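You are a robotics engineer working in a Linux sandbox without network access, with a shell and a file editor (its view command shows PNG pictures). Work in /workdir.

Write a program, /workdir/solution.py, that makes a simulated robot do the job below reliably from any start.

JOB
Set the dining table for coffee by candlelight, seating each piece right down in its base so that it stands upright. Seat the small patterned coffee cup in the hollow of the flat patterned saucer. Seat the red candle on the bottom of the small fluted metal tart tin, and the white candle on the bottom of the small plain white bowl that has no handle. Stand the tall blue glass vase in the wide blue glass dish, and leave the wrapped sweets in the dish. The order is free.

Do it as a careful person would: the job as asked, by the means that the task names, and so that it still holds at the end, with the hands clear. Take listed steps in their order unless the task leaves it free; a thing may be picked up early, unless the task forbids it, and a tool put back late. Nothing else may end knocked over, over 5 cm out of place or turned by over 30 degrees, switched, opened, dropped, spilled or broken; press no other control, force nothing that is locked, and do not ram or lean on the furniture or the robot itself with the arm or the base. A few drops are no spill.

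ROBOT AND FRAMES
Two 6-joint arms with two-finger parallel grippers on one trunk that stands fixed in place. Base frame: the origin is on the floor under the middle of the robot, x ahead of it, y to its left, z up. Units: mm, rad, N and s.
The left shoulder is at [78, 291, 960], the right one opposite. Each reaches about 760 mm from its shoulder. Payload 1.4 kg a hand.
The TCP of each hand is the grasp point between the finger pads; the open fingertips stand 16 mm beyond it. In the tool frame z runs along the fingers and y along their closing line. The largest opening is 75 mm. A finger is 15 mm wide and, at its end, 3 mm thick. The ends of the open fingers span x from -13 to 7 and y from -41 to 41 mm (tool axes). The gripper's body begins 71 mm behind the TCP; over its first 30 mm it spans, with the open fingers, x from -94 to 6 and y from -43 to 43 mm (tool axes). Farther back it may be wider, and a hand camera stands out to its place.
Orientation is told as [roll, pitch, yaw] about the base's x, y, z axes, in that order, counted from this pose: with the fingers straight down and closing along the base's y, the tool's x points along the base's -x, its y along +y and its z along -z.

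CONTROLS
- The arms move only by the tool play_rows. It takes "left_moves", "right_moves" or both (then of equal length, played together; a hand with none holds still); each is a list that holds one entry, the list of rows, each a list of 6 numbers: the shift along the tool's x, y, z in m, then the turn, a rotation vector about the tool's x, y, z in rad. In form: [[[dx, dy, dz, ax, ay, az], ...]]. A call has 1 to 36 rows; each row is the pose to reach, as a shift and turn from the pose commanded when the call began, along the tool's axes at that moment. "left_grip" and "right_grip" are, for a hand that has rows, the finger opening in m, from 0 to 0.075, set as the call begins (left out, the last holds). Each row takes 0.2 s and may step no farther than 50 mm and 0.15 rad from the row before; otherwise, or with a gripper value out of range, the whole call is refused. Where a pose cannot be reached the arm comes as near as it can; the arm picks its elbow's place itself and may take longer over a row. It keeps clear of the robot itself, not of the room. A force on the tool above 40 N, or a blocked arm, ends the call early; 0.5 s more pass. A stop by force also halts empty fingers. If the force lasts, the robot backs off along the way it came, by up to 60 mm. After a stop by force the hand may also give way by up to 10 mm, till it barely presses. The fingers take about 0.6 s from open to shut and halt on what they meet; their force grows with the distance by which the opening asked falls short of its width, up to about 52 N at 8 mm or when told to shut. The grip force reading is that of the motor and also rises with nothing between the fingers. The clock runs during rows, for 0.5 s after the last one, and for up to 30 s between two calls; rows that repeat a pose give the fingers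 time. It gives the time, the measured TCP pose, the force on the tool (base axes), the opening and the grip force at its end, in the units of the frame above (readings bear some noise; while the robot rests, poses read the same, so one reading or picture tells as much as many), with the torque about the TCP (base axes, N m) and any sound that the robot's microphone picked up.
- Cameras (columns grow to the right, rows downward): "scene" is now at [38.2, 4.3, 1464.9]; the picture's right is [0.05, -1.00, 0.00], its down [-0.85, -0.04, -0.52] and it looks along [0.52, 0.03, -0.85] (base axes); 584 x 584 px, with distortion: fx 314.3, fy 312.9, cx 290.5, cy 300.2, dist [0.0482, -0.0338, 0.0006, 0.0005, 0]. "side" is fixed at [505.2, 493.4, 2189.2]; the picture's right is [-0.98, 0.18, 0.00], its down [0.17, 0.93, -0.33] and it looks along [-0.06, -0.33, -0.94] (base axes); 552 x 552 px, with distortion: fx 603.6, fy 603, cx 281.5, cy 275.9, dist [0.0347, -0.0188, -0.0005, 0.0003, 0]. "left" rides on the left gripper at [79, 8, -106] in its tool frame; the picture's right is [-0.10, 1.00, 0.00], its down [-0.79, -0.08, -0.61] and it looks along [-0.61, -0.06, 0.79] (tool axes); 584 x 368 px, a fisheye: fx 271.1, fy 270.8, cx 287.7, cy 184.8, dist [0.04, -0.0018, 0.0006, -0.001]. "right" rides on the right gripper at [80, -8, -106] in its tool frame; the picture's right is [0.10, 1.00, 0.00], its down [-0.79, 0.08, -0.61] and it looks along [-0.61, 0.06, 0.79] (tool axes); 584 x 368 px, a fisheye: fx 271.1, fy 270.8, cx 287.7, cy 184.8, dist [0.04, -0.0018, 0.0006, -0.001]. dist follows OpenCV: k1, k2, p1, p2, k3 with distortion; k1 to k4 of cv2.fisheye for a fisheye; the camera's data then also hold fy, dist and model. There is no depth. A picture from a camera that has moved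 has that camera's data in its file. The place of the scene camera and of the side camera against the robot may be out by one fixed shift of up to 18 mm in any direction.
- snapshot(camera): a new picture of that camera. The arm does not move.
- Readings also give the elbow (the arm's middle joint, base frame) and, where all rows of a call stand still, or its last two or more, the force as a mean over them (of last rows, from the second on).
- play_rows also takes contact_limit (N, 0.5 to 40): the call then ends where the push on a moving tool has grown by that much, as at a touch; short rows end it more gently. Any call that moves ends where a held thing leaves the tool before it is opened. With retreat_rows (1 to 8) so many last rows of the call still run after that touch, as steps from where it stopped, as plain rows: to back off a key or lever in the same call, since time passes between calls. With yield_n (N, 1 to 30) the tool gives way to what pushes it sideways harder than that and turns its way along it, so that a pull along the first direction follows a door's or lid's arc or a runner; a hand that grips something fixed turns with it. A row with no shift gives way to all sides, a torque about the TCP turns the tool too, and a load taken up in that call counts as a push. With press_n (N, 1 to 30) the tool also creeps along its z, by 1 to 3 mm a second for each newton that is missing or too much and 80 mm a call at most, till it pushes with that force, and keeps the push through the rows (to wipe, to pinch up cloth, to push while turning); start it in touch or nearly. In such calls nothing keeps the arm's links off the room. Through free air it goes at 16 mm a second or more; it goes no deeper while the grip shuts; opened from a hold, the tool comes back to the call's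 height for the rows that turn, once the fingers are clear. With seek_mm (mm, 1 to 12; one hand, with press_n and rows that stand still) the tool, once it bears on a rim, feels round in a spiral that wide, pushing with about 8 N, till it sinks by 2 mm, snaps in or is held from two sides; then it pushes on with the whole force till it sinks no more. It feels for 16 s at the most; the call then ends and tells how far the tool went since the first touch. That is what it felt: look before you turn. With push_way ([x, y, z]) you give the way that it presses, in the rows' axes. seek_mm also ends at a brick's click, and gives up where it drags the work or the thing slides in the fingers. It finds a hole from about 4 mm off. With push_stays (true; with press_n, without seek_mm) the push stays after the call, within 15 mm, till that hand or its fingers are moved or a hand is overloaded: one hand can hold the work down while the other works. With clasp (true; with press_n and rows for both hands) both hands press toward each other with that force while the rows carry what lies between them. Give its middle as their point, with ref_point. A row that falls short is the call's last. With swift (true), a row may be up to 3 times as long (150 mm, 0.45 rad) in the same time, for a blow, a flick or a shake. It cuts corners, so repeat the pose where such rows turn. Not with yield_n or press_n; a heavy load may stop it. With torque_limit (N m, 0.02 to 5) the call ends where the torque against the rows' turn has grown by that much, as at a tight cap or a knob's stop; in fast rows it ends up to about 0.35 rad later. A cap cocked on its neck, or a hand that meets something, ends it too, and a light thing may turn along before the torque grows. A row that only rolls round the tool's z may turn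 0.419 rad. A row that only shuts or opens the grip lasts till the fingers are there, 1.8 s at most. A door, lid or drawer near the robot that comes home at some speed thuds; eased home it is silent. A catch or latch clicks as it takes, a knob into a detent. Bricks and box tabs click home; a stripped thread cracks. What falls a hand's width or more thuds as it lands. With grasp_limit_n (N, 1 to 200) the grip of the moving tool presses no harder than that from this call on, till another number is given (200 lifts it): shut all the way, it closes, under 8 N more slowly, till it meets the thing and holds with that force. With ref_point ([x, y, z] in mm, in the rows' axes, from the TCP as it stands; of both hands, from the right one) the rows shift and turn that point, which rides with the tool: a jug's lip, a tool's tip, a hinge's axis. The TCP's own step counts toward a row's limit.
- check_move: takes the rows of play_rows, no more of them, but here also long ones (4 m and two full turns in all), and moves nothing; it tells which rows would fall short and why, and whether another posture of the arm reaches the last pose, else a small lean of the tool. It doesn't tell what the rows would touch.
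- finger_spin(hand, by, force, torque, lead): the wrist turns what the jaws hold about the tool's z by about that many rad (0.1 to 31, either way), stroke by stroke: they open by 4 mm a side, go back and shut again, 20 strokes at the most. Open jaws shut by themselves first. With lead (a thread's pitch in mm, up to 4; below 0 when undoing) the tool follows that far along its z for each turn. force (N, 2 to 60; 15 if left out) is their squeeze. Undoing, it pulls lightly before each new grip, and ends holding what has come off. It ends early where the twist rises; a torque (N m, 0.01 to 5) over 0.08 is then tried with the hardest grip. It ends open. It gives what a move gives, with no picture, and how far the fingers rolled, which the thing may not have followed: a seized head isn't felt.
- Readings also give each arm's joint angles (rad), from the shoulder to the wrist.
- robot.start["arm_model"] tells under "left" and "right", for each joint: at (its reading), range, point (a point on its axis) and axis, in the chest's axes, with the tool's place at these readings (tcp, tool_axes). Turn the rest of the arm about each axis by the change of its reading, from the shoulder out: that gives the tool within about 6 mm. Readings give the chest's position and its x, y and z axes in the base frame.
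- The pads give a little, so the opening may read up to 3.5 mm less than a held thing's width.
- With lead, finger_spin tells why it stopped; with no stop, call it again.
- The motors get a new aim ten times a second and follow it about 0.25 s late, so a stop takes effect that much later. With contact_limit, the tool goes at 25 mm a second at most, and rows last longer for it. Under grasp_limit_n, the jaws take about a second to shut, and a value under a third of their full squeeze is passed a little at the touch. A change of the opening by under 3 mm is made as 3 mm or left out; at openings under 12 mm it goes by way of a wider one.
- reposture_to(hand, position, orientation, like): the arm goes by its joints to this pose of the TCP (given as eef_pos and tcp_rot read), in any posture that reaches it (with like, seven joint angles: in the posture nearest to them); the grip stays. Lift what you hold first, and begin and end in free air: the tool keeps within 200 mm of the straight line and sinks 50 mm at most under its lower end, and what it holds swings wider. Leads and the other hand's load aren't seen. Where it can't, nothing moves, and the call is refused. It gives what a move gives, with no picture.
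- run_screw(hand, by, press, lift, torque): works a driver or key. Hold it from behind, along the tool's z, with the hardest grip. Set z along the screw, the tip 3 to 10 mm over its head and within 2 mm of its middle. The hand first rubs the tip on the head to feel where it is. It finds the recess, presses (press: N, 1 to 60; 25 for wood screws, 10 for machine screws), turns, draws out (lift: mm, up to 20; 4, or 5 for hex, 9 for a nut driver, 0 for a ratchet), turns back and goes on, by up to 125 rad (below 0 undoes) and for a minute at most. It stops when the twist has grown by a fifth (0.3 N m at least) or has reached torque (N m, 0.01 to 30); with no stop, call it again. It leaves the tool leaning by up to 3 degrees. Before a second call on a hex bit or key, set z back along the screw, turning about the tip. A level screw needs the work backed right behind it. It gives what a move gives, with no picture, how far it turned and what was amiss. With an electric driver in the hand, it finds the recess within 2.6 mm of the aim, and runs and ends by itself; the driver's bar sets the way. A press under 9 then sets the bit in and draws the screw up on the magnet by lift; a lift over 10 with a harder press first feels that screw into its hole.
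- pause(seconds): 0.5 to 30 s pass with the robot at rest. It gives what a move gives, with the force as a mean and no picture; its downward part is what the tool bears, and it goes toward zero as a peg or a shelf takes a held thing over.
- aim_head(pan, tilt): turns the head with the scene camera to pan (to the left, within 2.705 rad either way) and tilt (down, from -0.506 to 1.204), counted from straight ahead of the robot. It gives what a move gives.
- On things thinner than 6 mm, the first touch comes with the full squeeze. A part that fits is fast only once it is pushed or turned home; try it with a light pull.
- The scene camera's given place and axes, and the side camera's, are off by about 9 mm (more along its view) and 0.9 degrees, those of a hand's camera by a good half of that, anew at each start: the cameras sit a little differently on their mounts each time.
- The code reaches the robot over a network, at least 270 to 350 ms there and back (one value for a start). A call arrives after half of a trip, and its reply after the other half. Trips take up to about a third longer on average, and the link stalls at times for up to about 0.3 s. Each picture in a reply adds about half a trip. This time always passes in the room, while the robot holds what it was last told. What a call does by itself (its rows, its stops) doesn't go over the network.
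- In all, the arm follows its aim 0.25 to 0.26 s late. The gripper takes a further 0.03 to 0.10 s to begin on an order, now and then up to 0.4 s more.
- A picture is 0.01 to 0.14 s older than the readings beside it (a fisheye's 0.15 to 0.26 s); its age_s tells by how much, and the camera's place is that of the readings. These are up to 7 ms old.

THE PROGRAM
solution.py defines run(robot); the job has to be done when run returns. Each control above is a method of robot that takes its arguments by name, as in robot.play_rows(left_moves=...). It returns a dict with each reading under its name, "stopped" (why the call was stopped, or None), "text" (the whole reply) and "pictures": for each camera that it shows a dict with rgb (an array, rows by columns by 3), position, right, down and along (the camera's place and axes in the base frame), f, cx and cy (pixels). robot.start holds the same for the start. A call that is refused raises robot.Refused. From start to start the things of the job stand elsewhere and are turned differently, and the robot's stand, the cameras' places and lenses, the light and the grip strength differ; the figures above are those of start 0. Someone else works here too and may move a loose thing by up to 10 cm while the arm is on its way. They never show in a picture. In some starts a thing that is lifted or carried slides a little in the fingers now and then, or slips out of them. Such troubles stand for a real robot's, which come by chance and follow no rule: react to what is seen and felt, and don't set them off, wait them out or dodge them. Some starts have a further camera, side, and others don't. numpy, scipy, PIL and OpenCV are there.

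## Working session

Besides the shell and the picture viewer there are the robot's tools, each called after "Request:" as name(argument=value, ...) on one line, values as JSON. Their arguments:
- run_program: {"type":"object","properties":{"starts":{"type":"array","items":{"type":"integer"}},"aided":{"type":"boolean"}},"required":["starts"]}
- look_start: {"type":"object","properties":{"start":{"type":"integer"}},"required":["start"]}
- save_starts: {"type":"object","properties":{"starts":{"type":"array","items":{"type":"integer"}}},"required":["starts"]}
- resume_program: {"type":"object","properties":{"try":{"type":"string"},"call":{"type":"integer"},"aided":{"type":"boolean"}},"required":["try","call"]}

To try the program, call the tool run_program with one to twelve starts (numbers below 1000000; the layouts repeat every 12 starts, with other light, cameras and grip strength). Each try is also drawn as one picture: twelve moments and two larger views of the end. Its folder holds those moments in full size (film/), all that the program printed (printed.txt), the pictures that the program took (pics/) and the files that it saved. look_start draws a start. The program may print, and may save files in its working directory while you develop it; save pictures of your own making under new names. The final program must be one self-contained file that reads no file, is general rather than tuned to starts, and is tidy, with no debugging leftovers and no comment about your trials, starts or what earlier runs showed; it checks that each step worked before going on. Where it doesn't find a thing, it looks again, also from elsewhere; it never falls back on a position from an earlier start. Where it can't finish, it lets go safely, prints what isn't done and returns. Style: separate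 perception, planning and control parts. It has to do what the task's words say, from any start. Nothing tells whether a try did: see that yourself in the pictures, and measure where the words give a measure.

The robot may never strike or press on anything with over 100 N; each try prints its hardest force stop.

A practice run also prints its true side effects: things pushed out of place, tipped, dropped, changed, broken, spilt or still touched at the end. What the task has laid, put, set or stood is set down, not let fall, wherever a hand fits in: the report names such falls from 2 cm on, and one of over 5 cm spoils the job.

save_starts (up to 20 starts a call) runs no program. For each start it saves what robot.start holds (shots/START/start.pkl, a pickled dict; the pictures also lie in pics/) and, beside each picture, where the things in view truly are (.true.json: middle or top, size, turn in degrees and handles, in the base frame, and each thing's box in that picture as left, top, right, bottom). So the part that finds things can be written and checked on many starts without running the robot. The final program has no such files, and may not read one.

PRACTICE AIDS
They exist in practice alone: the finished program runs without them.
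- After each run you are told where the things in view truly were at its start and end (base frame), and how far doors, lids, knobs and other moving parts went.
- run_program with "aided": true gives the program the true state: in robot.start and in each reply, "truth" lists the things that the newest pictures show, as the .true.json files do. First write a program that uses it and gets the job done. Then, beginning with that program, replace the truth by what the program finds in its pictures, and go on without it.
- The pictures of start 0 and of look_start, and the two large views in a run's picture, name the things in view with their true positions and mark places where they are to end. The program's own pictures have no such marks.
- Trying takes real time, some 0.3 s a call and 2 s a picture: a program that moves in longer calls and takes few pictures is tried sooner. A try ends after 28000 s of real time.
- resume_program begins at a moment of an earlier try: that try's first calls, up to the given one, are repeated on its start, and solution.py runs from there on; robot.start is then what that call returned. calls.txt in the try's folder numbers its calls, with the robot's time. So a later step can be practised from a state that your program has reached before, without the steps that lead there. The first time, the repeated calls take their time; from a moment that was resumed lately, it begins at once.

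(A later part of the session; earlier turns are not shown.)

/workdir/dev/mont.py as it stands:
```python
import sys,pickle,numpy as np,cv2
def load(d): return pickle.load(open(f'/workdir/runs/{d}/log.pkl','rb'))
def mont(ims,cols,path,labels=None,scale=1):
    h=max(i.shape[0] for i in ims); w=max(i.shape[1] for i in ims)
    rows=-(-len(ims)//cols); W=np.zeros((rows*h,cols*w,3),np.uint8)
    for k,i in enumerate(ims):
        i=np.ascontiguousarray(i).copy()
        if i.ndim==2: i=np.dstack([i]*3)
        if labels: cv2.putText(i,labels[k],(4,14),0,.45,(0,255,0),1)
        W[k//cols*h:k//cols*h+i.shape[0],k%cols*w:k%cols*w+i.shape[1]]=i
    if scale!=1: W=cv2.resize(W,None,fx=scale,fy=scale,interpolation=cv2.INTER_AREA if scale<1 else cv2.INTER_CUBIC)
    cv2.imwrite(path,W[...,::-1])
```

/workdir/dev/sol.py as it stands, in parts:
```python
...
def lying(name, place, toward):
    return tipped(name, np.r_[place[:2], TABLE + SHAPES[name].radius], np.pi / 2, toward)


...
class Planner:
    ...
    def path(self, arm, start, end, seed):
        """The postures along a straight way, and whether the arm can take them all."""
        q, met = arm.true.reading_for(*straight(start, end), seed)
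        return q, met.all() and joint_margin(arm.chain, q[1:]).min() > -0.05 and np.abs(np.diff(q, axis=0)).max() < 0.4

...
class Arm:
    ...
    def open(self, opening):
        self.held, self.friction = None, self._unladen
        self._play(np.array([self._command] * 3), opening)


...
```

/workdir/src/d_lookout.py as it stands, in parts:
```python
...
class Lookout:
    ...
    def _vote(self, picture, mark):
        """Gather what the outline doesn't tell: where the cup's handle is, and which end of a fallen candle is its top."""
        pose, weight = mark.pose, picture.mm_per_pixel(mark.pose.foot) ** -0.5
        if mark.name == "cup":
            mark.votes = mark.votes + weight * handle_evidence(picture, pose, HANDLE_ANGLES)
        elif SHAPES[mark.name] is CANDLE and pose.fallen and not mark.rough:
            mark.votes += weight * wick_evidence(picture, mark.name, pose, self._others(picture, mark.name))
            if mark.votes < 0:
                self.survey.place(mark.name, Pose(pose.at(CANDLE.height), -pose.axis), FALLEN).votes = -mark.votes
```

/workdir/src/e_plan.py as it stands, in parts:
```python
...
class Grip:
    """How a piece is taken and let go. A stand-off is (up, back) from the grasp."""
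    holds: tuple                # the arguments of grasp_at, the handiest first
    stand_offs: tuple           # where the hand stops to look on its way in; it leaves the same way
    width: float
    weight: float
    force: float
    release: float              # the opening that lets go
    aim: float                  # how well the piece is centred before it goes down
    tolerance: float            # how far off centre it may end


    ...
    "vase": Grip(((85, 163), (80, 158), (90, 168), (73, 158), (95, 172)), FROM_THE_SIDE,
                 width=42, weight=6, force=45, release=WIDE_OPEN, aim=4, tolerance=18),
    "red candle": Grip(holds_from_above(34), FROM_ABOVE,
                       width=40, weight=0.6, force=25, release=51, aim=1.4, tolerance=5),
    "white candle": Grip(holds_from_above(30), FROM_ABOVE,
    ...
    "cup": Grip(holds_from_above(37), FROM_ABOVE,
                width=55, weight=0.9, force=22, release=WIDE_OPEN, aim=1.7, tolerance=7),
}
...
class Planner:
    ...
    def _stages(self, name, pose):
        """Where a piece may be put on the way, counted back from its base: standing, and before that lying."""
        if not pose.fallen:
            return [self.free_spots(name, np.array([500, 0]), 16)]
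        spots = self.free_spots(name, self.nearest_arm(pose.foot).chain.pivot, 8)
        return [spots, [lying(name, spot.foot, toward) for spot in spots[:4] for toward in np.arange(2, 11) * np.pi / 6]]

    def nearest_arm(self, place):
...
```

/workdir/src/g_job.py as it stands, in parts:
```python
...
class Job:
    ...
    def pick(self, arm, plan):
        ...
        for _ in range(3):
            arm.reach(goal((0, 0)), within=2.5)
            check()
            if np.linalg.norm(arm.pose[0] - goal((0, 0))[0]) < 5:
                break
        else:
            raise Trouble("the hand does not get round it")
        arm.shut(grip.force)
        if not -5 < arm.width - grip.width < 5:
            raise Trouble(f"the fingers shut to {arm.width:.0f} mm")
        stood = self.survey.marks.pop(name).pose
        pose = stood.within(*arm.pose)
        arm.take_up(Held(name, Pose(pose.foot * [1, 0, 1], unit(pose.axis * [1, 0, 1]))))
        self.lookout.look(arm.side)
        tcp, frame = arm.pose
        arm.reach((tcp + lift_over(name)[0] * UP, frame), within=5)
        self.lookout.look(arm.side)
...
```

View /workdir/runs/015_start80/film.png

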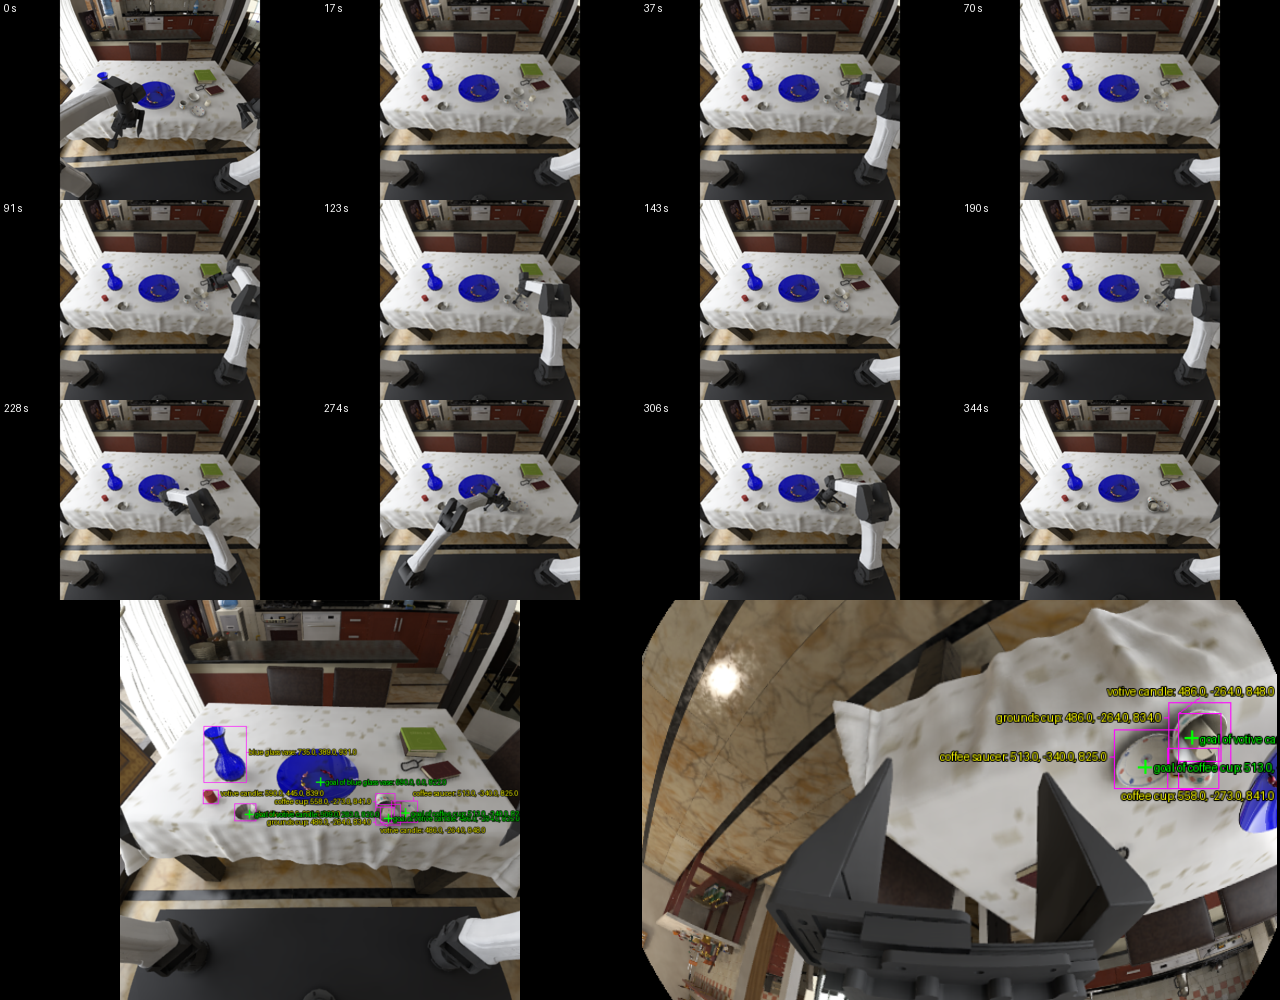

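```bash
cd /workdir/dev; export OMP_NUM_THREADS=1; python3 - <<'EOF'
from lib import *
W=[]
for d in sorted(glob.glob('/workdir/runs/01[1-5]*')):
    L=load(os.path.basename(d))
    for i,(n,k,r,t) in enumerate(L):
        if t.endswith('shut'):
            s='left' if 'left_moves' in k else 'right'; W.append((k['grasp_limit_n'],r[s+'_width'],os.path.basename(d),i))
for f in (45,25,22):
    w=sorted(x[1:] for x in W if x[0]==f); print(f,len(w),w[:4],np.median([x[0] for x in w]),w[-6:])
EOF
python3 t31.py 015_start72 cup 42 50 43 45 46 47 | cut -c1-170;  python3 t31.py 015_start77 cup 60 80 | cut -c1-170; python3 t31.py 015_start79 "red candle" 40 76 | cut -c1-170
```

```text
45 39 [(43.7, '011_start42', 107), (43.7, '012_start51', 18), (43.9, '011_start40', 19), (43.9, '013_start63', 18)] 45.3 [(46.0, '012_start57', 26), (46.2, '012_start48', 20), (46.2, '013_start58', 18), (46.4, '013_start69', 18), (46.5, '011_start36', 18), (46.5, '011_start37', 19)]
25 95 [(37.7, '011_start45', 48), (37.7, '011_start45', 78), (37.8, '012_start42', 43), (37.8, '013_start61', 44)] 38.6 [(39.1, '013_start59', 91), (39.1, '013_start67', 43), (39.1, '014_start75', 45), (39.1, '014_start80', 16), (39.2, '011_start32', 75), (43.7, '015_start80', 73)]
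22 50 [(51.1, '013_start62', 96), (51.2, '012_start50', 98), (51.2, '013_start69', 97), (51.3, '011_start45', 108)] 52.8 [(55.1, '012_start51', 126), (55.2, '015_start77', 41), (55.3, '015_start72', 41), (56.0, '015_start72', 77), (56.0, '015_start77', 73), (56.6, '015_start76', 41)]
cup: it has slipped out of the fingers
42 r Ds held[ 538.  -162.4  841.5] l87.1 in[-28.5   0.   34.8] [([518.0, -190.0, 847.0], 86)]
44 r Ds held[ 538.1 -163.6  865.3] l86.4 in[-28.5   0.   34.8] [([518.0, -190.0, 872.0], 86)]
46 r bw held[ 496.6 -273.6  852.5] l1.0 in[-28.5   0.   34.8] [([483.0, -273.0, 878.0], 0)]
47 s Drtv held[ 496.6 -273.6  852.6] l1.0 in[-28.5   0.   34.8] [([483.0, -273.0, 878.0], 0)]
cup: the saucer is not to be seen
end
cup: it has slipped out of the fingers
cup: it has slipped out of the fingers
61 r Dcs mid[ 505.1 -384.4  852.8] l64 az-15  v300 [([506.0, -373.0, 847.0], 65)]
65 r Dcs mid[ 505.5 -384.4  852.4] l64 az-15  v195 [([506.0, -373.0, 847.0], 65)]
69 r Dcs mid[ 505.3 -384.6  852.6] l64 az-15  v195 [([506.0, -373.0, 847.0], 65)]
72 r Dcs mid[ 505.4 -384.5  852.5] l64 az-15  v195 [([506.0, -373.0, 847.0], 65)]
74 r Ds held[ 481.6 -379.6  839.8] l63.9 in[32.   0.  25.7] [([505.0, -374.0, 847.0], 67)]
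cup: the right hand cannot reach there
76 r Dsvw held[ 475.7 -297.4  842.8] l0.6 in[32.   0.  25.7] [([478.0, -287.0, 870.0], 3)]
78 r Dsvw held[ 479.1 -300.4  825.5] l0.3 in[32.   0.  25.7] [([481.0, -290.0, 852.0], 3)]
80 r Dsvw held[ 485.5 -300.6  817.1] l1.6 in[32.   0.  25.7] [([487.0, -290.0, 844.0], 2)]
end
red candle: it has slipped out of the fingers
41 l rt mid[463.3 296.4 847.5] l63 az60  v0.37 [([473.0, 302.0, 848.0], 64)]
43 l t held[456.  279.7 837.5] l62.6 in[34.6  0.  25.2] [([471.0, 297.0, 843.0], 82)]
45 l t held[451.5 275.  858.8] l62.4 in[40.7  0.  28.3] [([468.0, 297.0, 867.0], 82)]
47 l tv held[466.1 296.6 870.7] l0.9 in[40.7  0.  28.3] [([476.0, 302.0, 891.0], 19)]
50 l Dtv held[457.6 296.  827.7] l0.5 in[40.7  0.  28.3] [([470.0, 300.0, 848.0], 20)]
52 l Dtv held[458.9 295.1 830.8] l0.3 in[40.7  0.  28.3] [([472.0, 299.0, 851.0], 20)]
54 l tv held[471.  293.7 827. ] l2.9 in[40.7  0.  28.3] [([483.0, 298.0, 847.0], 17)]
56 l Dtv held[459.1 295.5 831.3] l0.4 in[40.7  0.  28.3] [([473.0, 299.0, 852.0], 20)]
58 l tv held[470.6 294.7 826.8] l2.9 in[40.7  0.  28.3] [([483.0, 299.0, 847.0], 17)]
60 l Dtv held[457.7 296.4 829. ] l0.4 in[40.7  0.  28.3] [([472.0, 300.0, 850.0], 20)]
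62 l tv held[469.3 295.4 826.7] l2.6 in[40.7  0.  28.3] [([484.0, 299.0, 847.0], 17)]
64 l Dtv held[459.4 296.4 829.9] l0.2 in[40.7  0.  28.3] [([474.0, 300.0, 851.0], 20)]
66 l tv held[470.3 296.1 826.7] l2.9 in[40.7  0.  28.3] [([484.0, 300.0, 847.0], 17)]
68 l Dtv held[459.1 296.4 830.2] l0.3 in[40.7  0.  28.3] [([474.0, 300.0, 851.0], 20)]
70 l Dtv held[470.9 295.4 827.2] l2.8 in[40.7  0.  28.3] [([485.0, 300.0, 847.0], 17)]
red candle: it does not settle in its place
72 l Dtv held[498.  241.6 841.3] l0.6 in[40.7  0.  28.3] [([514.0, 244.0, 859.0], 18)]
74 l tv held[500.8 239.1 827.1] l0.5 in[40.7  0.  28.3] [([516.0, 242.0, 844.0], 18)]
76 l tv held[511.3 238.2 825.3] l3.0 in[40.7  0.  28.3] [([527.0, 241.0, 843.0], 14)]
end
```

```bash
cd /workdir; python3 - <<'EOF'
def sub(p,a,b,n=1):
    s=open(p).read(); assert s.count(a)==n,(p,a,s.count(a)); open(p,'w').write(s.replace(a,b))
sub('src/e_plan.py','    width: float\n    weight: float\n    force: float\n','    width: float                # what the opening reads with the piece held\n    weight: float\n    force: float\n')
sub('src/e_plan.py','width=42,','width=45,')
sub('src/e_plan.py','width=40,','width=38,',2)
sub('src/e_plan.py','width=55,','width=53.5,')
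sub('src/g_job.py','if not -5 < arm.width - grip.width < 5:','if abs(arm.width - grip.width) > 4:')
sub('src/e_plan.py','''        return [spots, [lying(name, spot.foot, toward) for spot in spots[:4] for toward in np.arange(2, 11) * np.pi / 6]]
''','''        turns = np.radians(np.arange(60, 301, 30))
        return [spots, [lying(name, spot.foot, toward) for spot in spots[:4] for toward in turns]]
''')
sub('src/d_lookout.py','''"""Gather what the outline doesn't tell: where the cup's handle is, and which end of a fallen candle is its top."""''','''"""Gather what an outline doesn't tell: where the cup's handle is, and which end of a fallen candle its top."""''')
EOF
awk 'length>120{print FILENAME": "FNR": "length}' src/[a-y]*.py; python3 -m pyflakes --version 2>&1 | head -1; dev/build.sh dev; cp -r src src_b16
```

```text
python3.13: No module named pyflakes
2065 solution.py
```

Request:
run_program(starts=[59,84,85,86,87,88,89,90,91,92,93,94], aided=true)

```text
start 59: the program ran to its end; ended at 250 s after 120 calls; force stops 0; side effects: none; picture: runs/016_start59/film.png
truly, at the start (base frame, mm): votive candle middle [411.0, -499.0, 839.0], turned 121.0 degrees; grounds cup top [653.0, -227.0, 825.0], turned 49.0 degrees; coffee cup middle [470.0, -160.0, 843.0], turned -90.0 degrees; coffee saucer top [446.0, -285.0, 822.0], turned 86.0 degrees; votive candle middle [502.0, 423.0, 839.0], turned 129.0 degrees; tart tin top [473.0, 325.0, 820.0], turned -6.0 degrees; blue glass vase middle [664.0, 427.0, 931.0], turned -78.0 degrees; blue dish top [640.0, 50.0, 822.0], turned -90.0 degrees; tart tin middle [473.0, 325.0, 830.0], turned -6.0 degrees; coffee saucer middle [446.0, -285.0, 825.0], turned 86.0 degrees; wrapped sweet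 middle [571.0, 52.0, 829.0], turned -92.0 degrees; wrapped sweet middle [584.0, 90.0, 829.0], turned -126.0 degrees; wrapped sweet middle [616.0, 115.0, 829.0], turned -160.0 degrees; blue glass dish middle [640.0, 50.0, 846.0], turned -90.0 degrees; wrapped sweet middle [675.0, 110.0, 829.0], turned 150.0 degrees; wrapped sweet middle [669.0, -13.0, 829.0], turned 25.0 degrees
truly, at the end (base frame, mm): votive candle middle [654.0, -227.0, 848.0], turned 158.0 degrees; grounds cup top [653.0, -227.0, 825.0], turned 49.0 degrees; coffee cup middle [438.0, -292.0, 849.0], turned -150.0 degrees; coffee saucer top [446.0, -285.0, 822.0], turned 86.0 degrees; votive candle middle [472.0, 325.0, 843.0], turned 116.0 degrees; tart tin top [474.0, 325.0, 820.0], turned -6.0 degrees; blue glass vase middle [643.0, 49.0, 937.0], turned -114.0 degrees; blue dish top [640.0, 50.0, 822.0], turned -90.0 degrees; coffee saucer middle [446.0, -285.0, 825.0], turned 86.0 degrees; tart tin middle [474.0, 325.0, 829.0], turned -6.0 degrees
[94] cup: it has been moved
The vase is seated in the dish.
The red candle is seated in the tin.
The white candle is seated in the bowl.
The cup is seated in the saucer.
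calls 121 cpu 42 real 1259

start 84: the program ran to its end; ended at 565 s after 232 calls; force stops 0; side effects: none; picture: runs/016_start84/film.png
truly, at the start (base frame, mm): votive candle middle [518.0, -375.0, 839.0], turned 74.0 degrees; grounds cup top [627.0, -339.0, 825.0], turned 157.0 degrees; coffee cup middle [470.0, -160.0, 843.0], turned -90.0 degrees; coffee saucer top [490.0, -280.0, 822.0], turned -90.0 degrees; votive candle middle [488.0, 400.0, 839.0], turned 100.0 degrees; tart tin top [470.0, 300.0, 820.0], turned -90.0 degrees; blue glass vase middle [636.0, 422.0, 931.0], turned 76.0 degrees; blue dish top [640.0, 50.0, 822.0], turned -90.0 degrees; tart tin middle [470.0, 300.0, 830.0], turned -90.0 degrees; wrapped sweet middle [571.0, 52.0, 829.0], turned -92.0 degrees; coffee saucer middle [490.0, -280.0, 825.0], turned -90.0 degrees; wrapped sweet middle [584.0, 90.0, 829.0], turned -126.0 degrees; wrapped sweet middle [616.0, 115.0, 829.0], turned -160.0 degrees; blue glass dish middle [640.0, 50.0, 846.0], turned -90.0 degrees; grounds cup middle [627.0, -339.0, 835.0], turned 157.0 degrees; wrapped sweet middle [675.0, 110.0, 829.0], turned 150.0 degrees
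truly, at the end (base frame, mm): votive candle middle [626.0, -340.0, 848.0], turned 89.0 degrees; grounds cup top [627.0, -339.0, 825.0], turned 157.0 degrees; coffee cup middle [476.0, -287.0, 849.0], turned -148.0 degrees; coffee saucer top [480.0, -281.0, 822.0], turned -89.0 degrees; votive candle middle [472.0, 299.0, 843.0], turned 90.0 degrees; tart tin top [471.0, 300.0, 820.0], turned -90.0 degrees; blue glass vase middle [642.0, 49.0, 937.0], turned 31.0 degrees; blue dish top [640.0, 50.0, 822.0], turned -90.0 degrees; tart tin middle [471.0, 300.0, 829.0], turned -90.0 degrees; coffee saucer middle [480.0, -281.0, 825.0], turned -89.0 degrees
[93] cup: it has been moved
[141] cup: it is no longer where it was
[170] cup: not to be seen: cup
The vase is seated in the dish.
The red candle is seated in the tin.
The white candle is seated in the bowl.
The cup is seated in the saucer.
calls 233 cpu 141 real 3538

start 85: the program ran to its end; ended at 235 s after 113 calls; force stops 0; side effects: none; picture: runs/016_start85/film.png
truly, at the start (base frame, mm): votive candle middle [420.0, -479.0, 839.0], turned -171.0 degrees; grounds cup top [646.0, -195.0, 825.0], turned 169.0 degrees; coffee cup middle [483.0, -234.0, 843.0], turned 124.0 degrees; coffee saucer top [522.0, -368.0, 822.0], turned -79.0 degrees; votive candle middle [577.0, 460.0, 839.0], turned -27.0 degrees; tart tin top [531.0, 334.0, 820.0], turned 78.0 degrees; blue glass vase middle [681.0, 333.0, 931.0], turned 148.0 degrees; blue dish top [640.0, 50.0, 822.0], turned -90.0 degrees; coffee saucer middle [522.0, -368.0, 825.0], turned -79.0 degrees; wrapped sweet middle [571.0, 52.0, 829.0], turned -92.0 degrees; wrapped sweet middle [584.0, 90.0, 829.0], turned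 -126.0 degrees; grounds cup middle [646.0, -195.0, 835.0], turned 169.0 degrees; tart tin middle [531.0, 334.0, 830.0], turned 78.0 degrees; wrapped sweet middle [616.0, 115.0, 829.0], turned -160.0 degrees; blue glass dish middle [640.0, 50.0, 846.0], turned -90.0 degrees; wrapped sweet middle [669.0, -13.0, 829.0], turned 25.0 degrees
truly, at the end (base frame, mm): votive candle middle [647.0, -194.0, 848.0], turned -145.0 degrees; grounds cup top [646.0, -195.0, 825.0], turned 169.0 degrees; coffee cup middle [515.0, -360.0, 849.0], turned 137.0 degrees; coffee saucer top [522.0, -368.0, 822.0], turned -79.0 degrees; votive candle middle [532.0, 334.0, 843.0], turned -40.0 degrees; tart tin top [532.0, 334.0, 820.0], turned 78.0 degrees; blue glass vase middle [642.0, 49.0, 937.0], turned 121.0 degrees; blue dish top [640.0, 50.0, 822.0], turned -90.0 degrees; coffee saucer middle [522.0, -368.0, 825.0], turned -79.0 degrees; tart tin middle [532.0, 334.0, 829.0], turned 78.0 degrees
The vase is seated in the dish.
The red candle is seated in the tin.
The white candle is seated in the bowl.
The cup is seated in the saucer.
calls 114 cpu 36 real 1157

start 86: the program ran to its end; ended at 239 s after 114 calls; force stops 0; side effects: none; picture: runs/016_start86/film.png
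truly, at the start (base frame, mm): votive candle middle [543.0, -413.0, 839.0], turned -41.0 degrees; grounds cup top [622.0, -275.0, 825.0], turned 88.0 degrees; coffee cup middle [459.0, -129.0, 843.0], turned 2.0 degrees; coffee saucer top [456.0, -283.0, 822.0], turned 96.0 degrees; votive candle middle [465.0, 460.0, 839.0], turned -31.0 degrees; tart tin top [536.0, 344.0, 820.0], turned 96.0 degrees; blue glass vase middle [612.0, 498.0, 931.0], turned 50.0 degrees; blue dish top [723.0, 39.0, 822.0], turned 90.0 degrees; coffee saucer middle [456.0, -283.0, 825.0], turned 96.0 degrees; tart tin middle [536.0, 344.0, 830.0], turned 96.0 degrees; wrapped sweet middle [663.0, 73.0, 829.0], turned -120.0 degrees; grounds cup middle [622.0, -275.0, 835.0], turned 88.0 degrees; wrapped sweet middle [694.0, 101.0, 829.0], turned -155.0 degrees
truly, at the end (base frame, mm): votive candle middle [622.0, -276.0, 848.0], turned -25.0 degrees; grounds cup top [622.0, -275.0, 825.0], turned 88.0 degrees; coffee cup middle [466.0, -286.0, 849.0], turned -19.0 degrees; coffee saucer top [456.0, -283.0, 822.0], turned 96.0 degrees; votive candle middle [537.0, 344.0, 843.0], turned -47.0 degrees; tart tin top [536.0, 344.0, 820.0], turned 96.0 degrees; blue glass vase middle [727.0, 41.0, 937.0], turned 0.0 degrees; blue dish top [723.0, 39.0, 822.0], turned 90.0 degrees; coffee saucer middle [456.0, -283.0, 825.0], turned 96.0 degrees; tart tin middle [536.0, 344.0, 829.0], turned 96.0 degrees
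The vase is seated in the dish.
The red candle is seated in the tin.
The white candle is seated in the bowl.
The cup is seated in the saucer.
calls 115 cpu 37 real 1197

start 87: the program ran to its end; ended at 245 s after 113 calls; force stops 0; side effects: none; picture: runs/016_start87/film.png
truly, at the start (base frame, mm): votive candle middle [501.0, -536.0, 839.0], turned 66.0 degrees; grounds cup top [641.0, -306.0, 825.0], turned -15.0 degrees; coffee cup middle [485.0, -276.0, 843.0], turned 4.0 degrees; coffee saucer top [423.0, -403.0, 822.0], turned -85.0 degrees; votive candle middle [486.0, 419.0, 839.0], turned 127.0 degrees; tart tin top [495.0, 218.0, 820.0], turned 58.0 degrees; blue glass vase middle [691.0, 270.0, 931.0], turned 61.0 degrees; blue dish top [772.0, -60.0, 822.0], turned -180.0 degrees; coffee saucer middle [423.0, -403.0, 825.0], turned -85.0 degrees; tart tin middle [495.0, 218.0, 830.0], turned 58.0 degrees; grounds cup middle [641.0, -306.0, 835.0], turned -15.0 degrees
truly, at the end (base frame, mm): votive candle middle [505.0, -538.0, 839.0], turned 77.0 degrees; grounds cup top [641.0, -306.0, 825.0], turned -15.0 degrees; coffee cup middle [485.0, -276.0, 843.0], turned 4.0 degrees; coffee saucer top [423.0, -403.0, 822.0], turned -85.0 degrees; votive candle middle [495.0, 216.0, 843.0], turned 98.0 degrees; tart tin top [495.0, 217.0, 820.0], turned 58.0 degrees; blue glass vase middle [505.0, 2.0, 931.0], turned 47.0 degrees; blue dish top [772.0, -60.0, 822.0], turned -180.0 degrees; coffee saucer middle [423.0, -403.0, 825.0], turned -85.0 degrees; book middle [700.0, -625.0, 826.0], turned -164.0 degrees; prayer beads middle [752.0, -510.0, 821.0], turned -70.0 degrees; grounds cup middle [641.0, -306.0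, 835.0], turned -15.0 degrees; tart tin middle [495.0, 217.0, 829.0], turned 58.0 degrees; book middle [910.0, -595.0, 860.0], turned -92.0 degrees; book middle [920.0, -585.0, 834.0], turned -96.0 degrees
[16] vase: it has been moved
dev time limit
calls 114 cpu 48 real 3627

start 88: the program ran to its end; ended at 246 s after 118 calls; force stops 0; side effects: none; picture: runs/016_start88/film.png
truly, at the start (base frame, mm): votive candle middle [549.0, -409.0, 839.0], turned -94.0 degrees; grounds cup top [737.0, -174.0, 825.0], turned -168.0 degrees; coffee cup middle [441.0, -11.0, 843.0], turned 170.0 degrees; coffee saucer top [506.0, -237.0, 822.0], turned -94.0 degrees; votive candle middle [505.0, 509.0, 839.0], turned -112.0 degrees; tart tin top [463.0, 326.0, 820.0], turned -6.0 degrees; blue glass vase middle [636.0, 512.0, 931.0], turned -43.0 degrees; blue dish top [731.0, 121.0, 822.0], turned -101.0 degrees; tart tin middle [463.0, 326.0, 830.0], turned -6.0 degrees; coffee saucer middle [506.0, -237.0, 825.0], turned -94.0 degrees; wrapped sweet middle [664.0, 136.0, 829.0], turned -103.0 degrees; wrapped sweet middle [684.0, 171.0, 829.0], turned -137.0 degrees
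truly, at the end (base frame, mm): votive candle middle [738.0, -174.0, 848.0], turned -70.0 degrees; grounds cup top [737.0, -174.0, 825.0], turned -168.0 degrees; coffee cup middle [498.0, -233.0, 849.0], turned 152.0 degrees; coffee saucer top [506.0, -237.0, 822.0], turned -94.0 degrees; votive candle middle [464.0, 325.0, 843.0], turned -133.0 degrees; tart tin top [463.0, 326.0, 820.0], turned -6.0 degrees; blue glass vase middle [739.0, 125.0, 937.0], turned -78.0 degrees; blue dish top [731.0, 121.0, 822.0], turned -101.0 degrees; tart tin middle [463.0, 326.0, 829.0], turned -6.0 degrees; coffee saucer middle [506.0, -237.0, 825.0], turned -94.0 degrees
The vase is seated in the dish.
The red candle is seated in the tin.
The white candle is seated in the bowl.
The cup is seated in the saucer.
calls 119 cpu 39 real 1130

start 89: the program ran to its end; ended at 243 s after 120 calls; force stops 0; side effects: none; picture: runs/016_start89/film.png
truly, at the start (base frame, mm): votive candle middle [595.0, -465.0, 839.0], turned -177.0 degrees; grounds cup top [737.0, -300.0, 825.0], turned -167.0 degrees; coffee cup middle [467.0, -277.0, 843.0], turned 11.0 degrees; coffee saucer top [484.0, -395.0, 822.0], turned 177.0 degrees; votive candle middle [482.0, 389.0, 839.0], turned -22.0 degrees; tart tin top [491.0, 208.0, 820.0], turned 92.0 degrees; blue glass vase middle [689.0, 229.0, 931.0], turned -153.0 degrees; blue dish top [640.0, -50.0, 822.0], turned -90.0 degrees; tart tin middle [491.0, 208.0, 830.0], turned 92.0 degrees; coffee saucer middle [484.0, -395.0, 825.0], turned 177.0 degrees; wrapped sweet middle [571.0, -48.0, 829.0], turned -92.0 degrees; wrapped sweet middle [584.0, -10.0, 829.0], turned -126.0 degrees; wrapped sweet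 middle [616.0, 15.0, 829.0], turned -160.0 degrees; blue glass dish middle [640.0, -50.0, 846.0], turned -90.0 degrees
truly, at the end (base frame, mm): votive candle middle [739.0, -299.0, 848.0], turned -179.0 degrees; grounds cup top [737.0, -300.0, 825.0], turned -168.0 degrees; coffee cup middle [494.0, -395.0, 849.0], turned 1.0 degrees; coffee saucer top [484.0, -395.0, 822.0], turned 177.0 degrees; votive candle middle [491.0, 205.0, 843.0], turned -51.0 degrees; tart tin top [492.0, 207.0, 820.0], turned 92.0 degrees; blue glass vase middle [642.0, -51.0, 937.0], turned -178.0 degrees; blue dish top [640.0, -50.0, 822.0], turned -90.0 degrees; coffee saucer middle [484.0, -395.0, 825.0], turned 177.0 degrees; tart tin middle [492.0, 207.0, 829.0], turned 92.0 degrees
The vase is seated in the dish.
The red candle is seated in the tin.
The white candle is seated in the bowl.
The cup is seated in the saucer.
calls 121 cpu 36 real 1128

start 90: the program ran to its end; ended at 257 s after 118 calls; force stops 0; side effects: none; picture: runs/016_start90/film.png
truly, at the start (base frame, mm): votive candle middle [474.0, -526.0, 839.0], turned -148.0 degrees; grounds cup top [701.0, -262.0, 825.0], turned 113.0 degrees; coffee cup middle [470.0, -160.0, 843.0], turned -90.0 degrees; coffee saucer top [540.0, -331.0, 822.0], turned -79.0 degrees; votive candle middle [583.0, 487.0, 839.0], turned -55.0 degrees; tart tin top [506.0, 361.0, 820.0], turned -115.0 degrees; blue glass vase middle [723.0, 318.0, 931.0], turned -166.0 degrees; blue dish top [640.0, 50.0, 822.0], turned -90.0 degrees; tart tin middle [506.0, 361.0, 830.0], turned -115.0 degrees; wrapped sweet middle [571.0, 52.0, 829.0], turned -92.0 degrees; wrapped sweet middle [584.0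, 90.0, 829.0], turned -126.0 degrees; coffee saucer middle [540.0, -331.0, 825.0], turned -79.0 degrees; wrapped sweet middle [616.0, 115.0, 829.0], turned -160.0 degrees; blue glass dish middle [640.0, 50.0, 846.0], turned -90.0 degrees; wrapped sweet middle [675.0, 110.0, 829.0], turned 150.0 degrees
truly, at the end (base frame, mm): votive candle middle [700.0, -262.0, 848.0], turned -115.0 degrees; grounds cup top [701.0, -262.0, 825.0], turned 113.0 degrees; coffee cup middle [533.0, -335.0, 849.0], turned -161.0 degrees; coffee saucer top [540.0, -331.0, 822.0], turned -79.0 degrees; votive candle middle [506.0, 361.0, 843.0], turned -67.0 degrees; tart tin top [506.0, 361.0, 820.0], turned -115.0 degrees; blue glass vase middle [645.0, 46.0, 937.0], turned 168.0 degrees; blue dish top [640.0, 50.0, 822.0], turned -90.0 degrees; tart tin middle [506.0, 361.0, 829.0], turned -115.0 degrees; coffee saucer middle [540.0, -331.0, 825.0], turned -79.0 degrees
[14] vase: it has been moved
The vase is seated in the dish.
The red candle is seated in the tin.
The white candle is seated in the bowl.
The cup is seated in the saucer.
calls 119 cpu 39 real 1572

start 91: the program ran to its end; ended at 405 s after 203 calls; force stops 0; side effects: none; picture: runs/016_start91/film.png
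truly, at the start (base frame, mm): votive candle middle [538.0, -423.0, 839.0], turned -6.0 degrees; grounds cup top [721.0, -204.0, 825.0], turned -126.0 degrees; coffee cup middle [470.0, -160.0, 843.0], turned -90.0 degrees; coffee saucer top [457.0, -304.0, 822.0], turned -125.0 degrees; votive candle middle [488.0, 385.0, 839.0], turned 1.0 degrees; tart tin top [470.0, 300.0, 820.0], turned -90.0 degrees; blue glass vase middle [657.0, 398.0, 931.0], turned 142.0 degrees; blue dish top [640.0, 50.0, 822.0], turned -90.0 degrees; tart tin middle [470.0, 300.0, 830.0], turned -90.0 degrees; coffee saucer middle [457.0, -304.0, 825.0], turned -125.0 degrees; wrapped sweet middle [571.0, 52.0, 829.0], turned -92.0 degrees; wrapped sweet middle [584.0, 90.0, 829.0], turned -126.0 degrees; wrapped sweet middle [616.0, 115.0, 829.0], turned -160.0 degrees; blue glass dish middle [640.0, 50.0, 846.0], turned -90.0 degrees; wrapped sweet middle [675.0, 110.0, 829.0], turned 150.0 degrees
truly, at the end (base frame, mm): votive candle middle [722.0, -205.0, 848.0], turned 23.0 degrees; grounds cup top [727.0, -204.0, 825.0], turned -127.0 degrees; coffee cup middle [449.0, -309.0, 849.0], turned -159.0 degrees; coffee saucer top [457.0, -304.0, 822.0], turned -125.0 degrees; votive candle middle [471.0, 298.0, 843.0], turned -31.0 degrees; tart tin top [471.0, 299.0, 820.0], turned -91.0 degrees; blue glass vase middle [645.0, 49.0, 937.0], turned 99.0 degrees; blue dish top [640.0, 50.0, 822.0], turned -90.0 degrees; coffee saucer middle [457.0, -304.0, 825.0], turned -125.0 degrees; tart tin middle [471.0, 299.0, 829.0], turned -91.0 degrees
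[105] white candle: it does not settle in its place
The vase is seated in the dish.
The red candle is seated in the tin.
The white candle is seated in the bowl.
The cup is seated in the saucer.
calls 204 cpu 65 real 1903

start 92: the program ran to its end; ended at 260 s after 127 calls; force stops 0; side effects: none; picture: runs/016_start92/film.png
truly, at the start (base frame, mm): votive candle middle [581.0, -442.0, 839.0], turned 15.0 degrees; grounds cup top [656.0, -345.0, 825.0], turned 93.0 degrees; coffee cup middle [558.0, -229.0, 843.0], turned 177.0 degrees; coffee saucer top [513.0, -339.0, 822.0], turned 87.0 degrees; votive candle middle [590.0, 445.0, 839.0], turned 63.0 degrees; tart tin top [509.0, 283.0, 820.0], turned -85.0 degrees; blue glass vase middle [735.0, 389.0, 931.0], turned 72.0 degrees; blue dish top [690.0, 0.0, 822.0], turned -90.0 degrees; coffee saucer middle [513.0, -339.0, 825.0], turned 87.0 degrees; tart tin middle [509.0, 283.0, 830.0], turned -85.0 degrees; wrapped sweet middle [621.0, 2.0, 829.0], turned -92.0 degrees; wrapped sweet middle [634.0, 40.0, 829.0], turned -126.0 degrees
truly, at the end (base frame, mm): votive candle middle [657.0, -345.0, 848.0], turned 26.0 degrees; grounds cup top [656.0, -345.0, 825.0], turned 93.0 degrees; coffee cup middle [503.0, -337.0, 849.0], turned 163.0 degrees; coffee saucer top [513.0, -339.0, 822.0], turned 87.0 degrees; votive candle middle [510.0, 281.0, 843.0], turned 44.0 degrees; tart tin top [510.0, 282.0, 820.0], turned -85.0 degrees; blue glass vase middle [695.0, 1.0, 937.0], turned 38.0 degrees; blue dish top [690.0, 0.0, 822.0], turned -90.0 degrees; coffee saucer middle [513.0, -339.0, 825.0], turned 87.0 degrees; tart tin middle [510.0, 282.0, 829.0], turned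 -85.0 degrees
The vase is seated in the dish.
The red candle is seated in the tin.
The white candle is seated in the bowl.
The cup is seated in the saucer.
calls 128 cpu 38 real 1290

start 93: the program ran to its end; ended at 352 s after 176 calls; force stops 0; side effects: none; picture: runs/016_start93/film.png
truly, at the start (base frame, mm): votive candle middle [501.0, -493.0, 839.0], turned -130.0 degrees; grounds cup top [742.0, -268.0, 825.0], turned 97.0 degrees; coffee cup middle [494.0, -180.0, 843.0], turned -7.0 degrees; coffee saucer top [592.0, -304.0, 822.0], turned 91.0 degrees; votive candle middle [492.0, 391.0, 839.0], turned 9.0 degrees; tart tin top [459.0, 314.0, 820.0], turned 177.0 degrees; blue glass vase middle [626.0, 378.0, 931.0], turned -55.0 degrees; blue dish top [640.0, 50.0, 822.0], turned -90.0 degrees; tart tin middle [459.0, 314.0, 830.0], turned 177.0 degrees; wrapped sweet middle [571.0, 52.0, 829.0], turned -92.0 degrees; wrapped sweet middle [584.0, 91.0, 829.0], turned -126.0 degrees; wrapped sweet middle [616.0, 115.0, 829.0], turned -160.0 degrees; coffee saucer middle [592.0, -304.0, 825.0], turned 91.0 degrees; blue glass dish middle [640.0, 50.0, 846.0], turned -90.0 degrees
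truly, at the end (base frame, mm): votive candle middle [742.0, -267.0, 848.0], turned -103.0 degrees; grounds cup top [742.0, -268.0, 825.0], turned 97.0 degrees; coffee cup middle [603.0, -309.0, 849.0], turned -23.0 degrees; coffee saucer top [592.0, -304.0, 822.0], turned 91.0 degrees; votive candle middle [458.0, 312.0, 843.0], turned -12.0 degrees; tart tin top [459.0, 314.0, 820.0], turned 177.0 degrees; blue glass vase middle [648.0, 53.0, 937.0], turned -103.0 degrees; blue dish top [640.0, 50.0, 822.0], turned -90.0 degrees; tart tin middle [459.0, 314.0, 829.0], turned 177.0 degrees
[69] red candle: it has been moved
The vase is seated in the dish.
The red candle is seated in the tin.
The white candle is seated in the bowl.
The cup is seated in the saucer.
calls 177 cpu 55 real 1650

start 94: the program ran to its end; ended at 245 s after 114 calls; force stops 0; side effects: none; picture: runs/016_start94/film.png
truly, at the start (base frame, mm): votive candle middle [566.0, -474.0, 839.0], turned 109.0 degrees; grounds cup top [657.0, -230.0, 825.0], turned 179.0 degrees; coffee cup middle [470.0, -160.0, 843.0], turned -90.0 degrees; coffee saucer top [439.0, -285.0, 822.0], turned -123.0 degrees; votive candle middle [477.0, 386.0, 839.0], turned -46.0 degrees; tart tin top [480.0, 293.0, 820.0], turned 70.0 degrees; blue glass vase middle [633.0, 380.0, 931.0], turned 32.0 degrees; blue dish top [640.0, 50.0, 822.0], turned -90.0 degrees; coffee saucer middle [439.0, -285.0, 825.0], turned -123.0 degrees; tart tin middle [480.0, 293.0, 830.0], turned 70.0 degrees; wrapped sweet middle [571.0, 52.0, 829.0], turned -92.0 degrees; wrapped sweet middle [584.0, 90.0, 829.0], turned -126.0 degrees; wrapped sweet middle [616.0, 115.0, 829.0], turned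 -160.0 degrees; blue glass dish middle [640.0, 50.0, 846.0], turned -90.0 degrees
truly, at the end (base frame, mm): votive candle middle [657.0, -231.0, 848.0], turned 136.0 degrees; grounds cup top [657.0, -230.0, 825.0], turned 179.0 degrees; coffee cup middle [431.0, -290.0, 849.0], turned -149.0 degrees; coffee saucer top [439.0, -285.0, 822.0], turned -123.0 degrees; votive candle middle [481.0, 291.0, 843.0], turned -78.0 degrees; tart tin top [481.0, 292.0, 820.0], turned 70.0 degrees; blue glass vase middle [647.0, 53.0, 937.0], turned -10.0 degrees; blue dish top [640.0, 50.0, 822.0], turned -90.0 degrees; coffee saucer middle [439.0, -285.0, 825.0], turned -123.0 degrees; tart tin middle [481.0, 292.0, 829.0], turned 70.0 degrees
The vase is seated in the dish.
The red candle is seated in the tin.
The white candle is seated in the bowl.
The cup is seated in the saucer.
calls 115 cpu 38 real 1132
```

```bash
cd /workdir/dev; export OMP_NUM_THREADS=1; python3 replay.py 016_start84 88 175 140 142 153 159 165 174 | cut -c1-160 | grep -v "^[0-9]* [lr]  to" 
```

```text
88 look s Dbcrstvw 
90 look r Dbcs cup[ 470.9 -152.2  815.9] 
92 look r Dcs cup[439.9 -64.2 816. ] | TRUE fee cup [439, -74, 843] t0
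cup: it has been moved
94 look s Dbcrstvw 
96 look r Dct cup[439.3 -66.6 816.1] 
98 look r Dc cup[439.2 -66.7 816.1] 
100 look r Dc cup[439.3 -66.8 816.3] 
102 look r D held[437.9 -67.  816.7] l0.3 in[11.7 -0.  31.7] | TRUE fee cup [438, -74, 844] t1
104 look r D held[435.5 -68.2 839.7] l0.9 in[11.7 -0.  31.7] | TRUE fee cup [437, -75, 867] t1
106 look r Dbsv sauc[ 490.5 -283.3  816.1] held[ 494.3 -282.5  865.8] l0.3 in[ 7.3  0.  20.8] | TRUE fee cup [489, -284, 862] t21
110 look r Dbsv held[ 508.9 -283.1  848.6] l4.5 in[ 7.3  0.  20.8] | TRUE fee cup [495, -285, 850] t5  saucer [490, -280, 824] t0
112 look r Dsv sauc[ 490.5 -283.4  816.1] held[ 478.5 -284.6  849.4] l2.9 in[ 7.3  0.  20.8] | TRUE fee cup [464, -286, 853] t6  saucer [489, -280, 825] t0
116 look r Dv held[ 489.3 -283.8  832.6] l0.8 in[ 7.3  0.  20.8] | TRUE fee cup [464, -285, 871] t71  saucer [473, -283, 825] t0
117 r T to[ 490. -283.  838.] err[-11.2  -1.9   2.8] w51.9 F[ 1.  1. 11.]
118 look r Dv held[ 477.5 -284.8  818.1] l2.2 in[ 7.3  0.  20.8] | TRUE fee cup [455, -286, 860] t75  saucer [473, -283, 824] t0
122 look r Dv held[ 477.5 -284.7  821.6] l2.0 in[ 7.3  0.  20.8] | TRUE fee cup [455, -286, 862] t75  saucer [473, -283, 825] t0
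124 look r Dv held[ 489.9 -283.4  833.4] l0.1 in[ 7.3  0.  20.8] | TRUE fee cup [465, -285, 873] t73
125 r T to[ 490. -284.  838.] err[-3.2 -0.2  4.7] w51.9 F[2. 0. 5.]
126 look r Dv held[ 486.4 -282.4  820.1] l0.9 in[ 7.3  0.  20.8] | TRUE fee cup [462, -285, 861] t73  saucer [473, -283, 825] t2
130 look r Dbcsv cup[ 476.9 -285.   819.6] l1.8 | TRUE fee cup [475, -286, 856] t86  saucer [480, -281, 825] t0
132 look r Dbcsvw cup[ 477.1 -284.6  819.3] l2.2 
134 look s Dbrstvw 
136 look r Dbcsvw cup[ 477.6 -284.5  819.1] l2.6 
138 look r Dbcsvw cup[ 477.9 -284.5  819. ] l2.8 
140 look r sv cup[ 477.9 -284.5  819. ] l2.8 
cup: it is no longer where it was
145 look s Dbrstvw 
147 look s Dbrstvw 
150 look s Dbrstvw 
153 look l Dbrtw 
156 look l Dbrsw 
159 look l Drtv 
162 look r Dbsvw 
165 look r Dbrstw 
168 look r Dbsvw 
cup: not to be seen: cup
170 look s Dbcrstvw 
172 look r Dcsv cup[ 452.1 -285.7  847. ] l85.3 
174 look r bcrstw cup[ 452.4 -285.6  846.8] l85.4 
end
```

```bash
cd /workdir/dev; export OMP_NUM_THREADS=1; python3 replay.py 016_start84 101 131 102 104 106 110 112 116 124 130 132| cut -c1-200 | grep "^[0-9]* [lr] .* to"; python3 - <<'EOF'
from lib import *
L=load('016_start84')
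for i in range(102,118):
    n,k,r,t=L[i]
    if n=='play_rows': print(i,r['time_s'],np.round(r['right_eef_pos']),np.round(np.degrees(r['right_tcp_rot'])),r['right_width'],np.round(r['right_contact_force']),[(x['centre'],x.get('tilt')) for x in r.get('truth',[]) if x['name']=='coffee cup'])
EOF
```

```text
103 r  to[438. -68. 878.] err[-0.9 -0.2 -4.3] w53.0 F[ 1. -0. -3.]
105 r  to[ 490. -283.  888.] err[ 3.5 -0.3  0.4] w52.3 F[-5.  0. -1.]
107 r  to[ 490. -283.  854.] err[15.3  0.2 17. ] w52.3 F[ 2. -0.  5.]
108 r  to[ 490. -283.  854.] err[15.8  1.7 15.4] w52.3 F[1. 0. 8.]
109 r  to[ 490. -283.  854.] err[14.9  1.  14.8] w52.3 F[-3.  1. 10.]
111 r  to[ 490. -283.  876.] err[-9.4 -0.7 -3.2] w52.3 F[ 0.  1. -1.]
113 r  to[ 490. -283.  854.] err[10.1  0.6 -7.6] w52.3 F[ 1. -0.  3.]
114 r  to[ 490. -283.  854.] err[-8.5  0.4 -7.6] w51.9 F[-0. -1. -3.]
115 r  to[ 490. -283.  854.] err[-3.2  0.8 -0.8] w51.9 F[ 6. -0. -3.]
117 r T to[ 490. -283.  838.] err[-11.2  -1.9   2.8] w51.9 F[ 1.  1. 11.]
119 r  to[ 490. -284.  854.] err[-4.3  1.2 -0.6] w51.9 F[ 1. -0. -2.]
120 r  to[ 490. -284.  854.] err[-2.4 -0.3 -9.1] w51.9 F[-9.  1. -1.]
121 r  to[ 490. -284.  854.] err[-11.8  -0.6 -10. ] w51.9 F[ 4. -0. -1.]
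123 r  to[ 490. -284.  854.] err[-1.4  0.1  1. ] w51.9 F[-1. -0. -2.]
125 r T to[ 490. -284.  838.] err[-3.2 -0.2  4.7] w51.9 F[2. 0. 5.]
129 r  to[ 479. -283.  891.] err[ 1.4  0.4 -8.1] w74.9 F[-0.  0. -2.]
131 r  to[ 452. -284.  927.] err[-1.3  0.9 -1. ] w74.9 F[ 4. -1.  0.]
103 221.8 [437. -65. 871.] [ -0. -19.  62.] 53.0 [ 1. -0. -3.] [([437.0, -75.0, 867.0], 1)]
105 228.5 [ 493. -280.  886.] [ -2. -21.   3.] 52.3 [-5.  0. -1.] [([489.0, -283.0, 862.0], 21)]
107 231.8 [ 505. -280.  868.] [ -2. -25.   3.] 52.3 [ 2. -0.  5.] [([495.0, -285.0, 850.0], 7)]
108 233.7 [ 506. -279.  867.] [ -2. -25.   3.] 52.3 [1. 0. 8.] [([496.0, -285.0, 850.0], 6)]
109 235.6 [ 505. -280.  866.] [ -1. -25.   3.] 52.3 [-3.  1. 10.] [([495.0, -285.0, 850.0], 5)]
111 239.0 [ 478. -281.  869.] [ -1. -18.   2.] 52.3 [ 0.  1. -1.] [([464.0, -286.0, 853.0], 6)]
113 242.0 [ 500. -279.  844.] [ -1. -22.   3.] 52.3 [ 1. -0.  3.] [([476.0, -285.0, 859.0], 60)]
114 243.8 [ 481. -279.  844.] [ -1. -18.   3.] 51.9 [-0. -1. -3.] [([459.0, -286.0, 864.0], 73)]
115 245.4 [ 486. -279.  851.] [ -1. -19.   3.] 51.9 [ 6. -0. -3.] [([464.0, -285.0, 870.0], 71)]
117 249.7 [ 476. -281.  837.] [ -1. -18.   2.] 51.9 [ 1.  1. 11.] [([455.0, -286.0, 860.0], 75)]
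```

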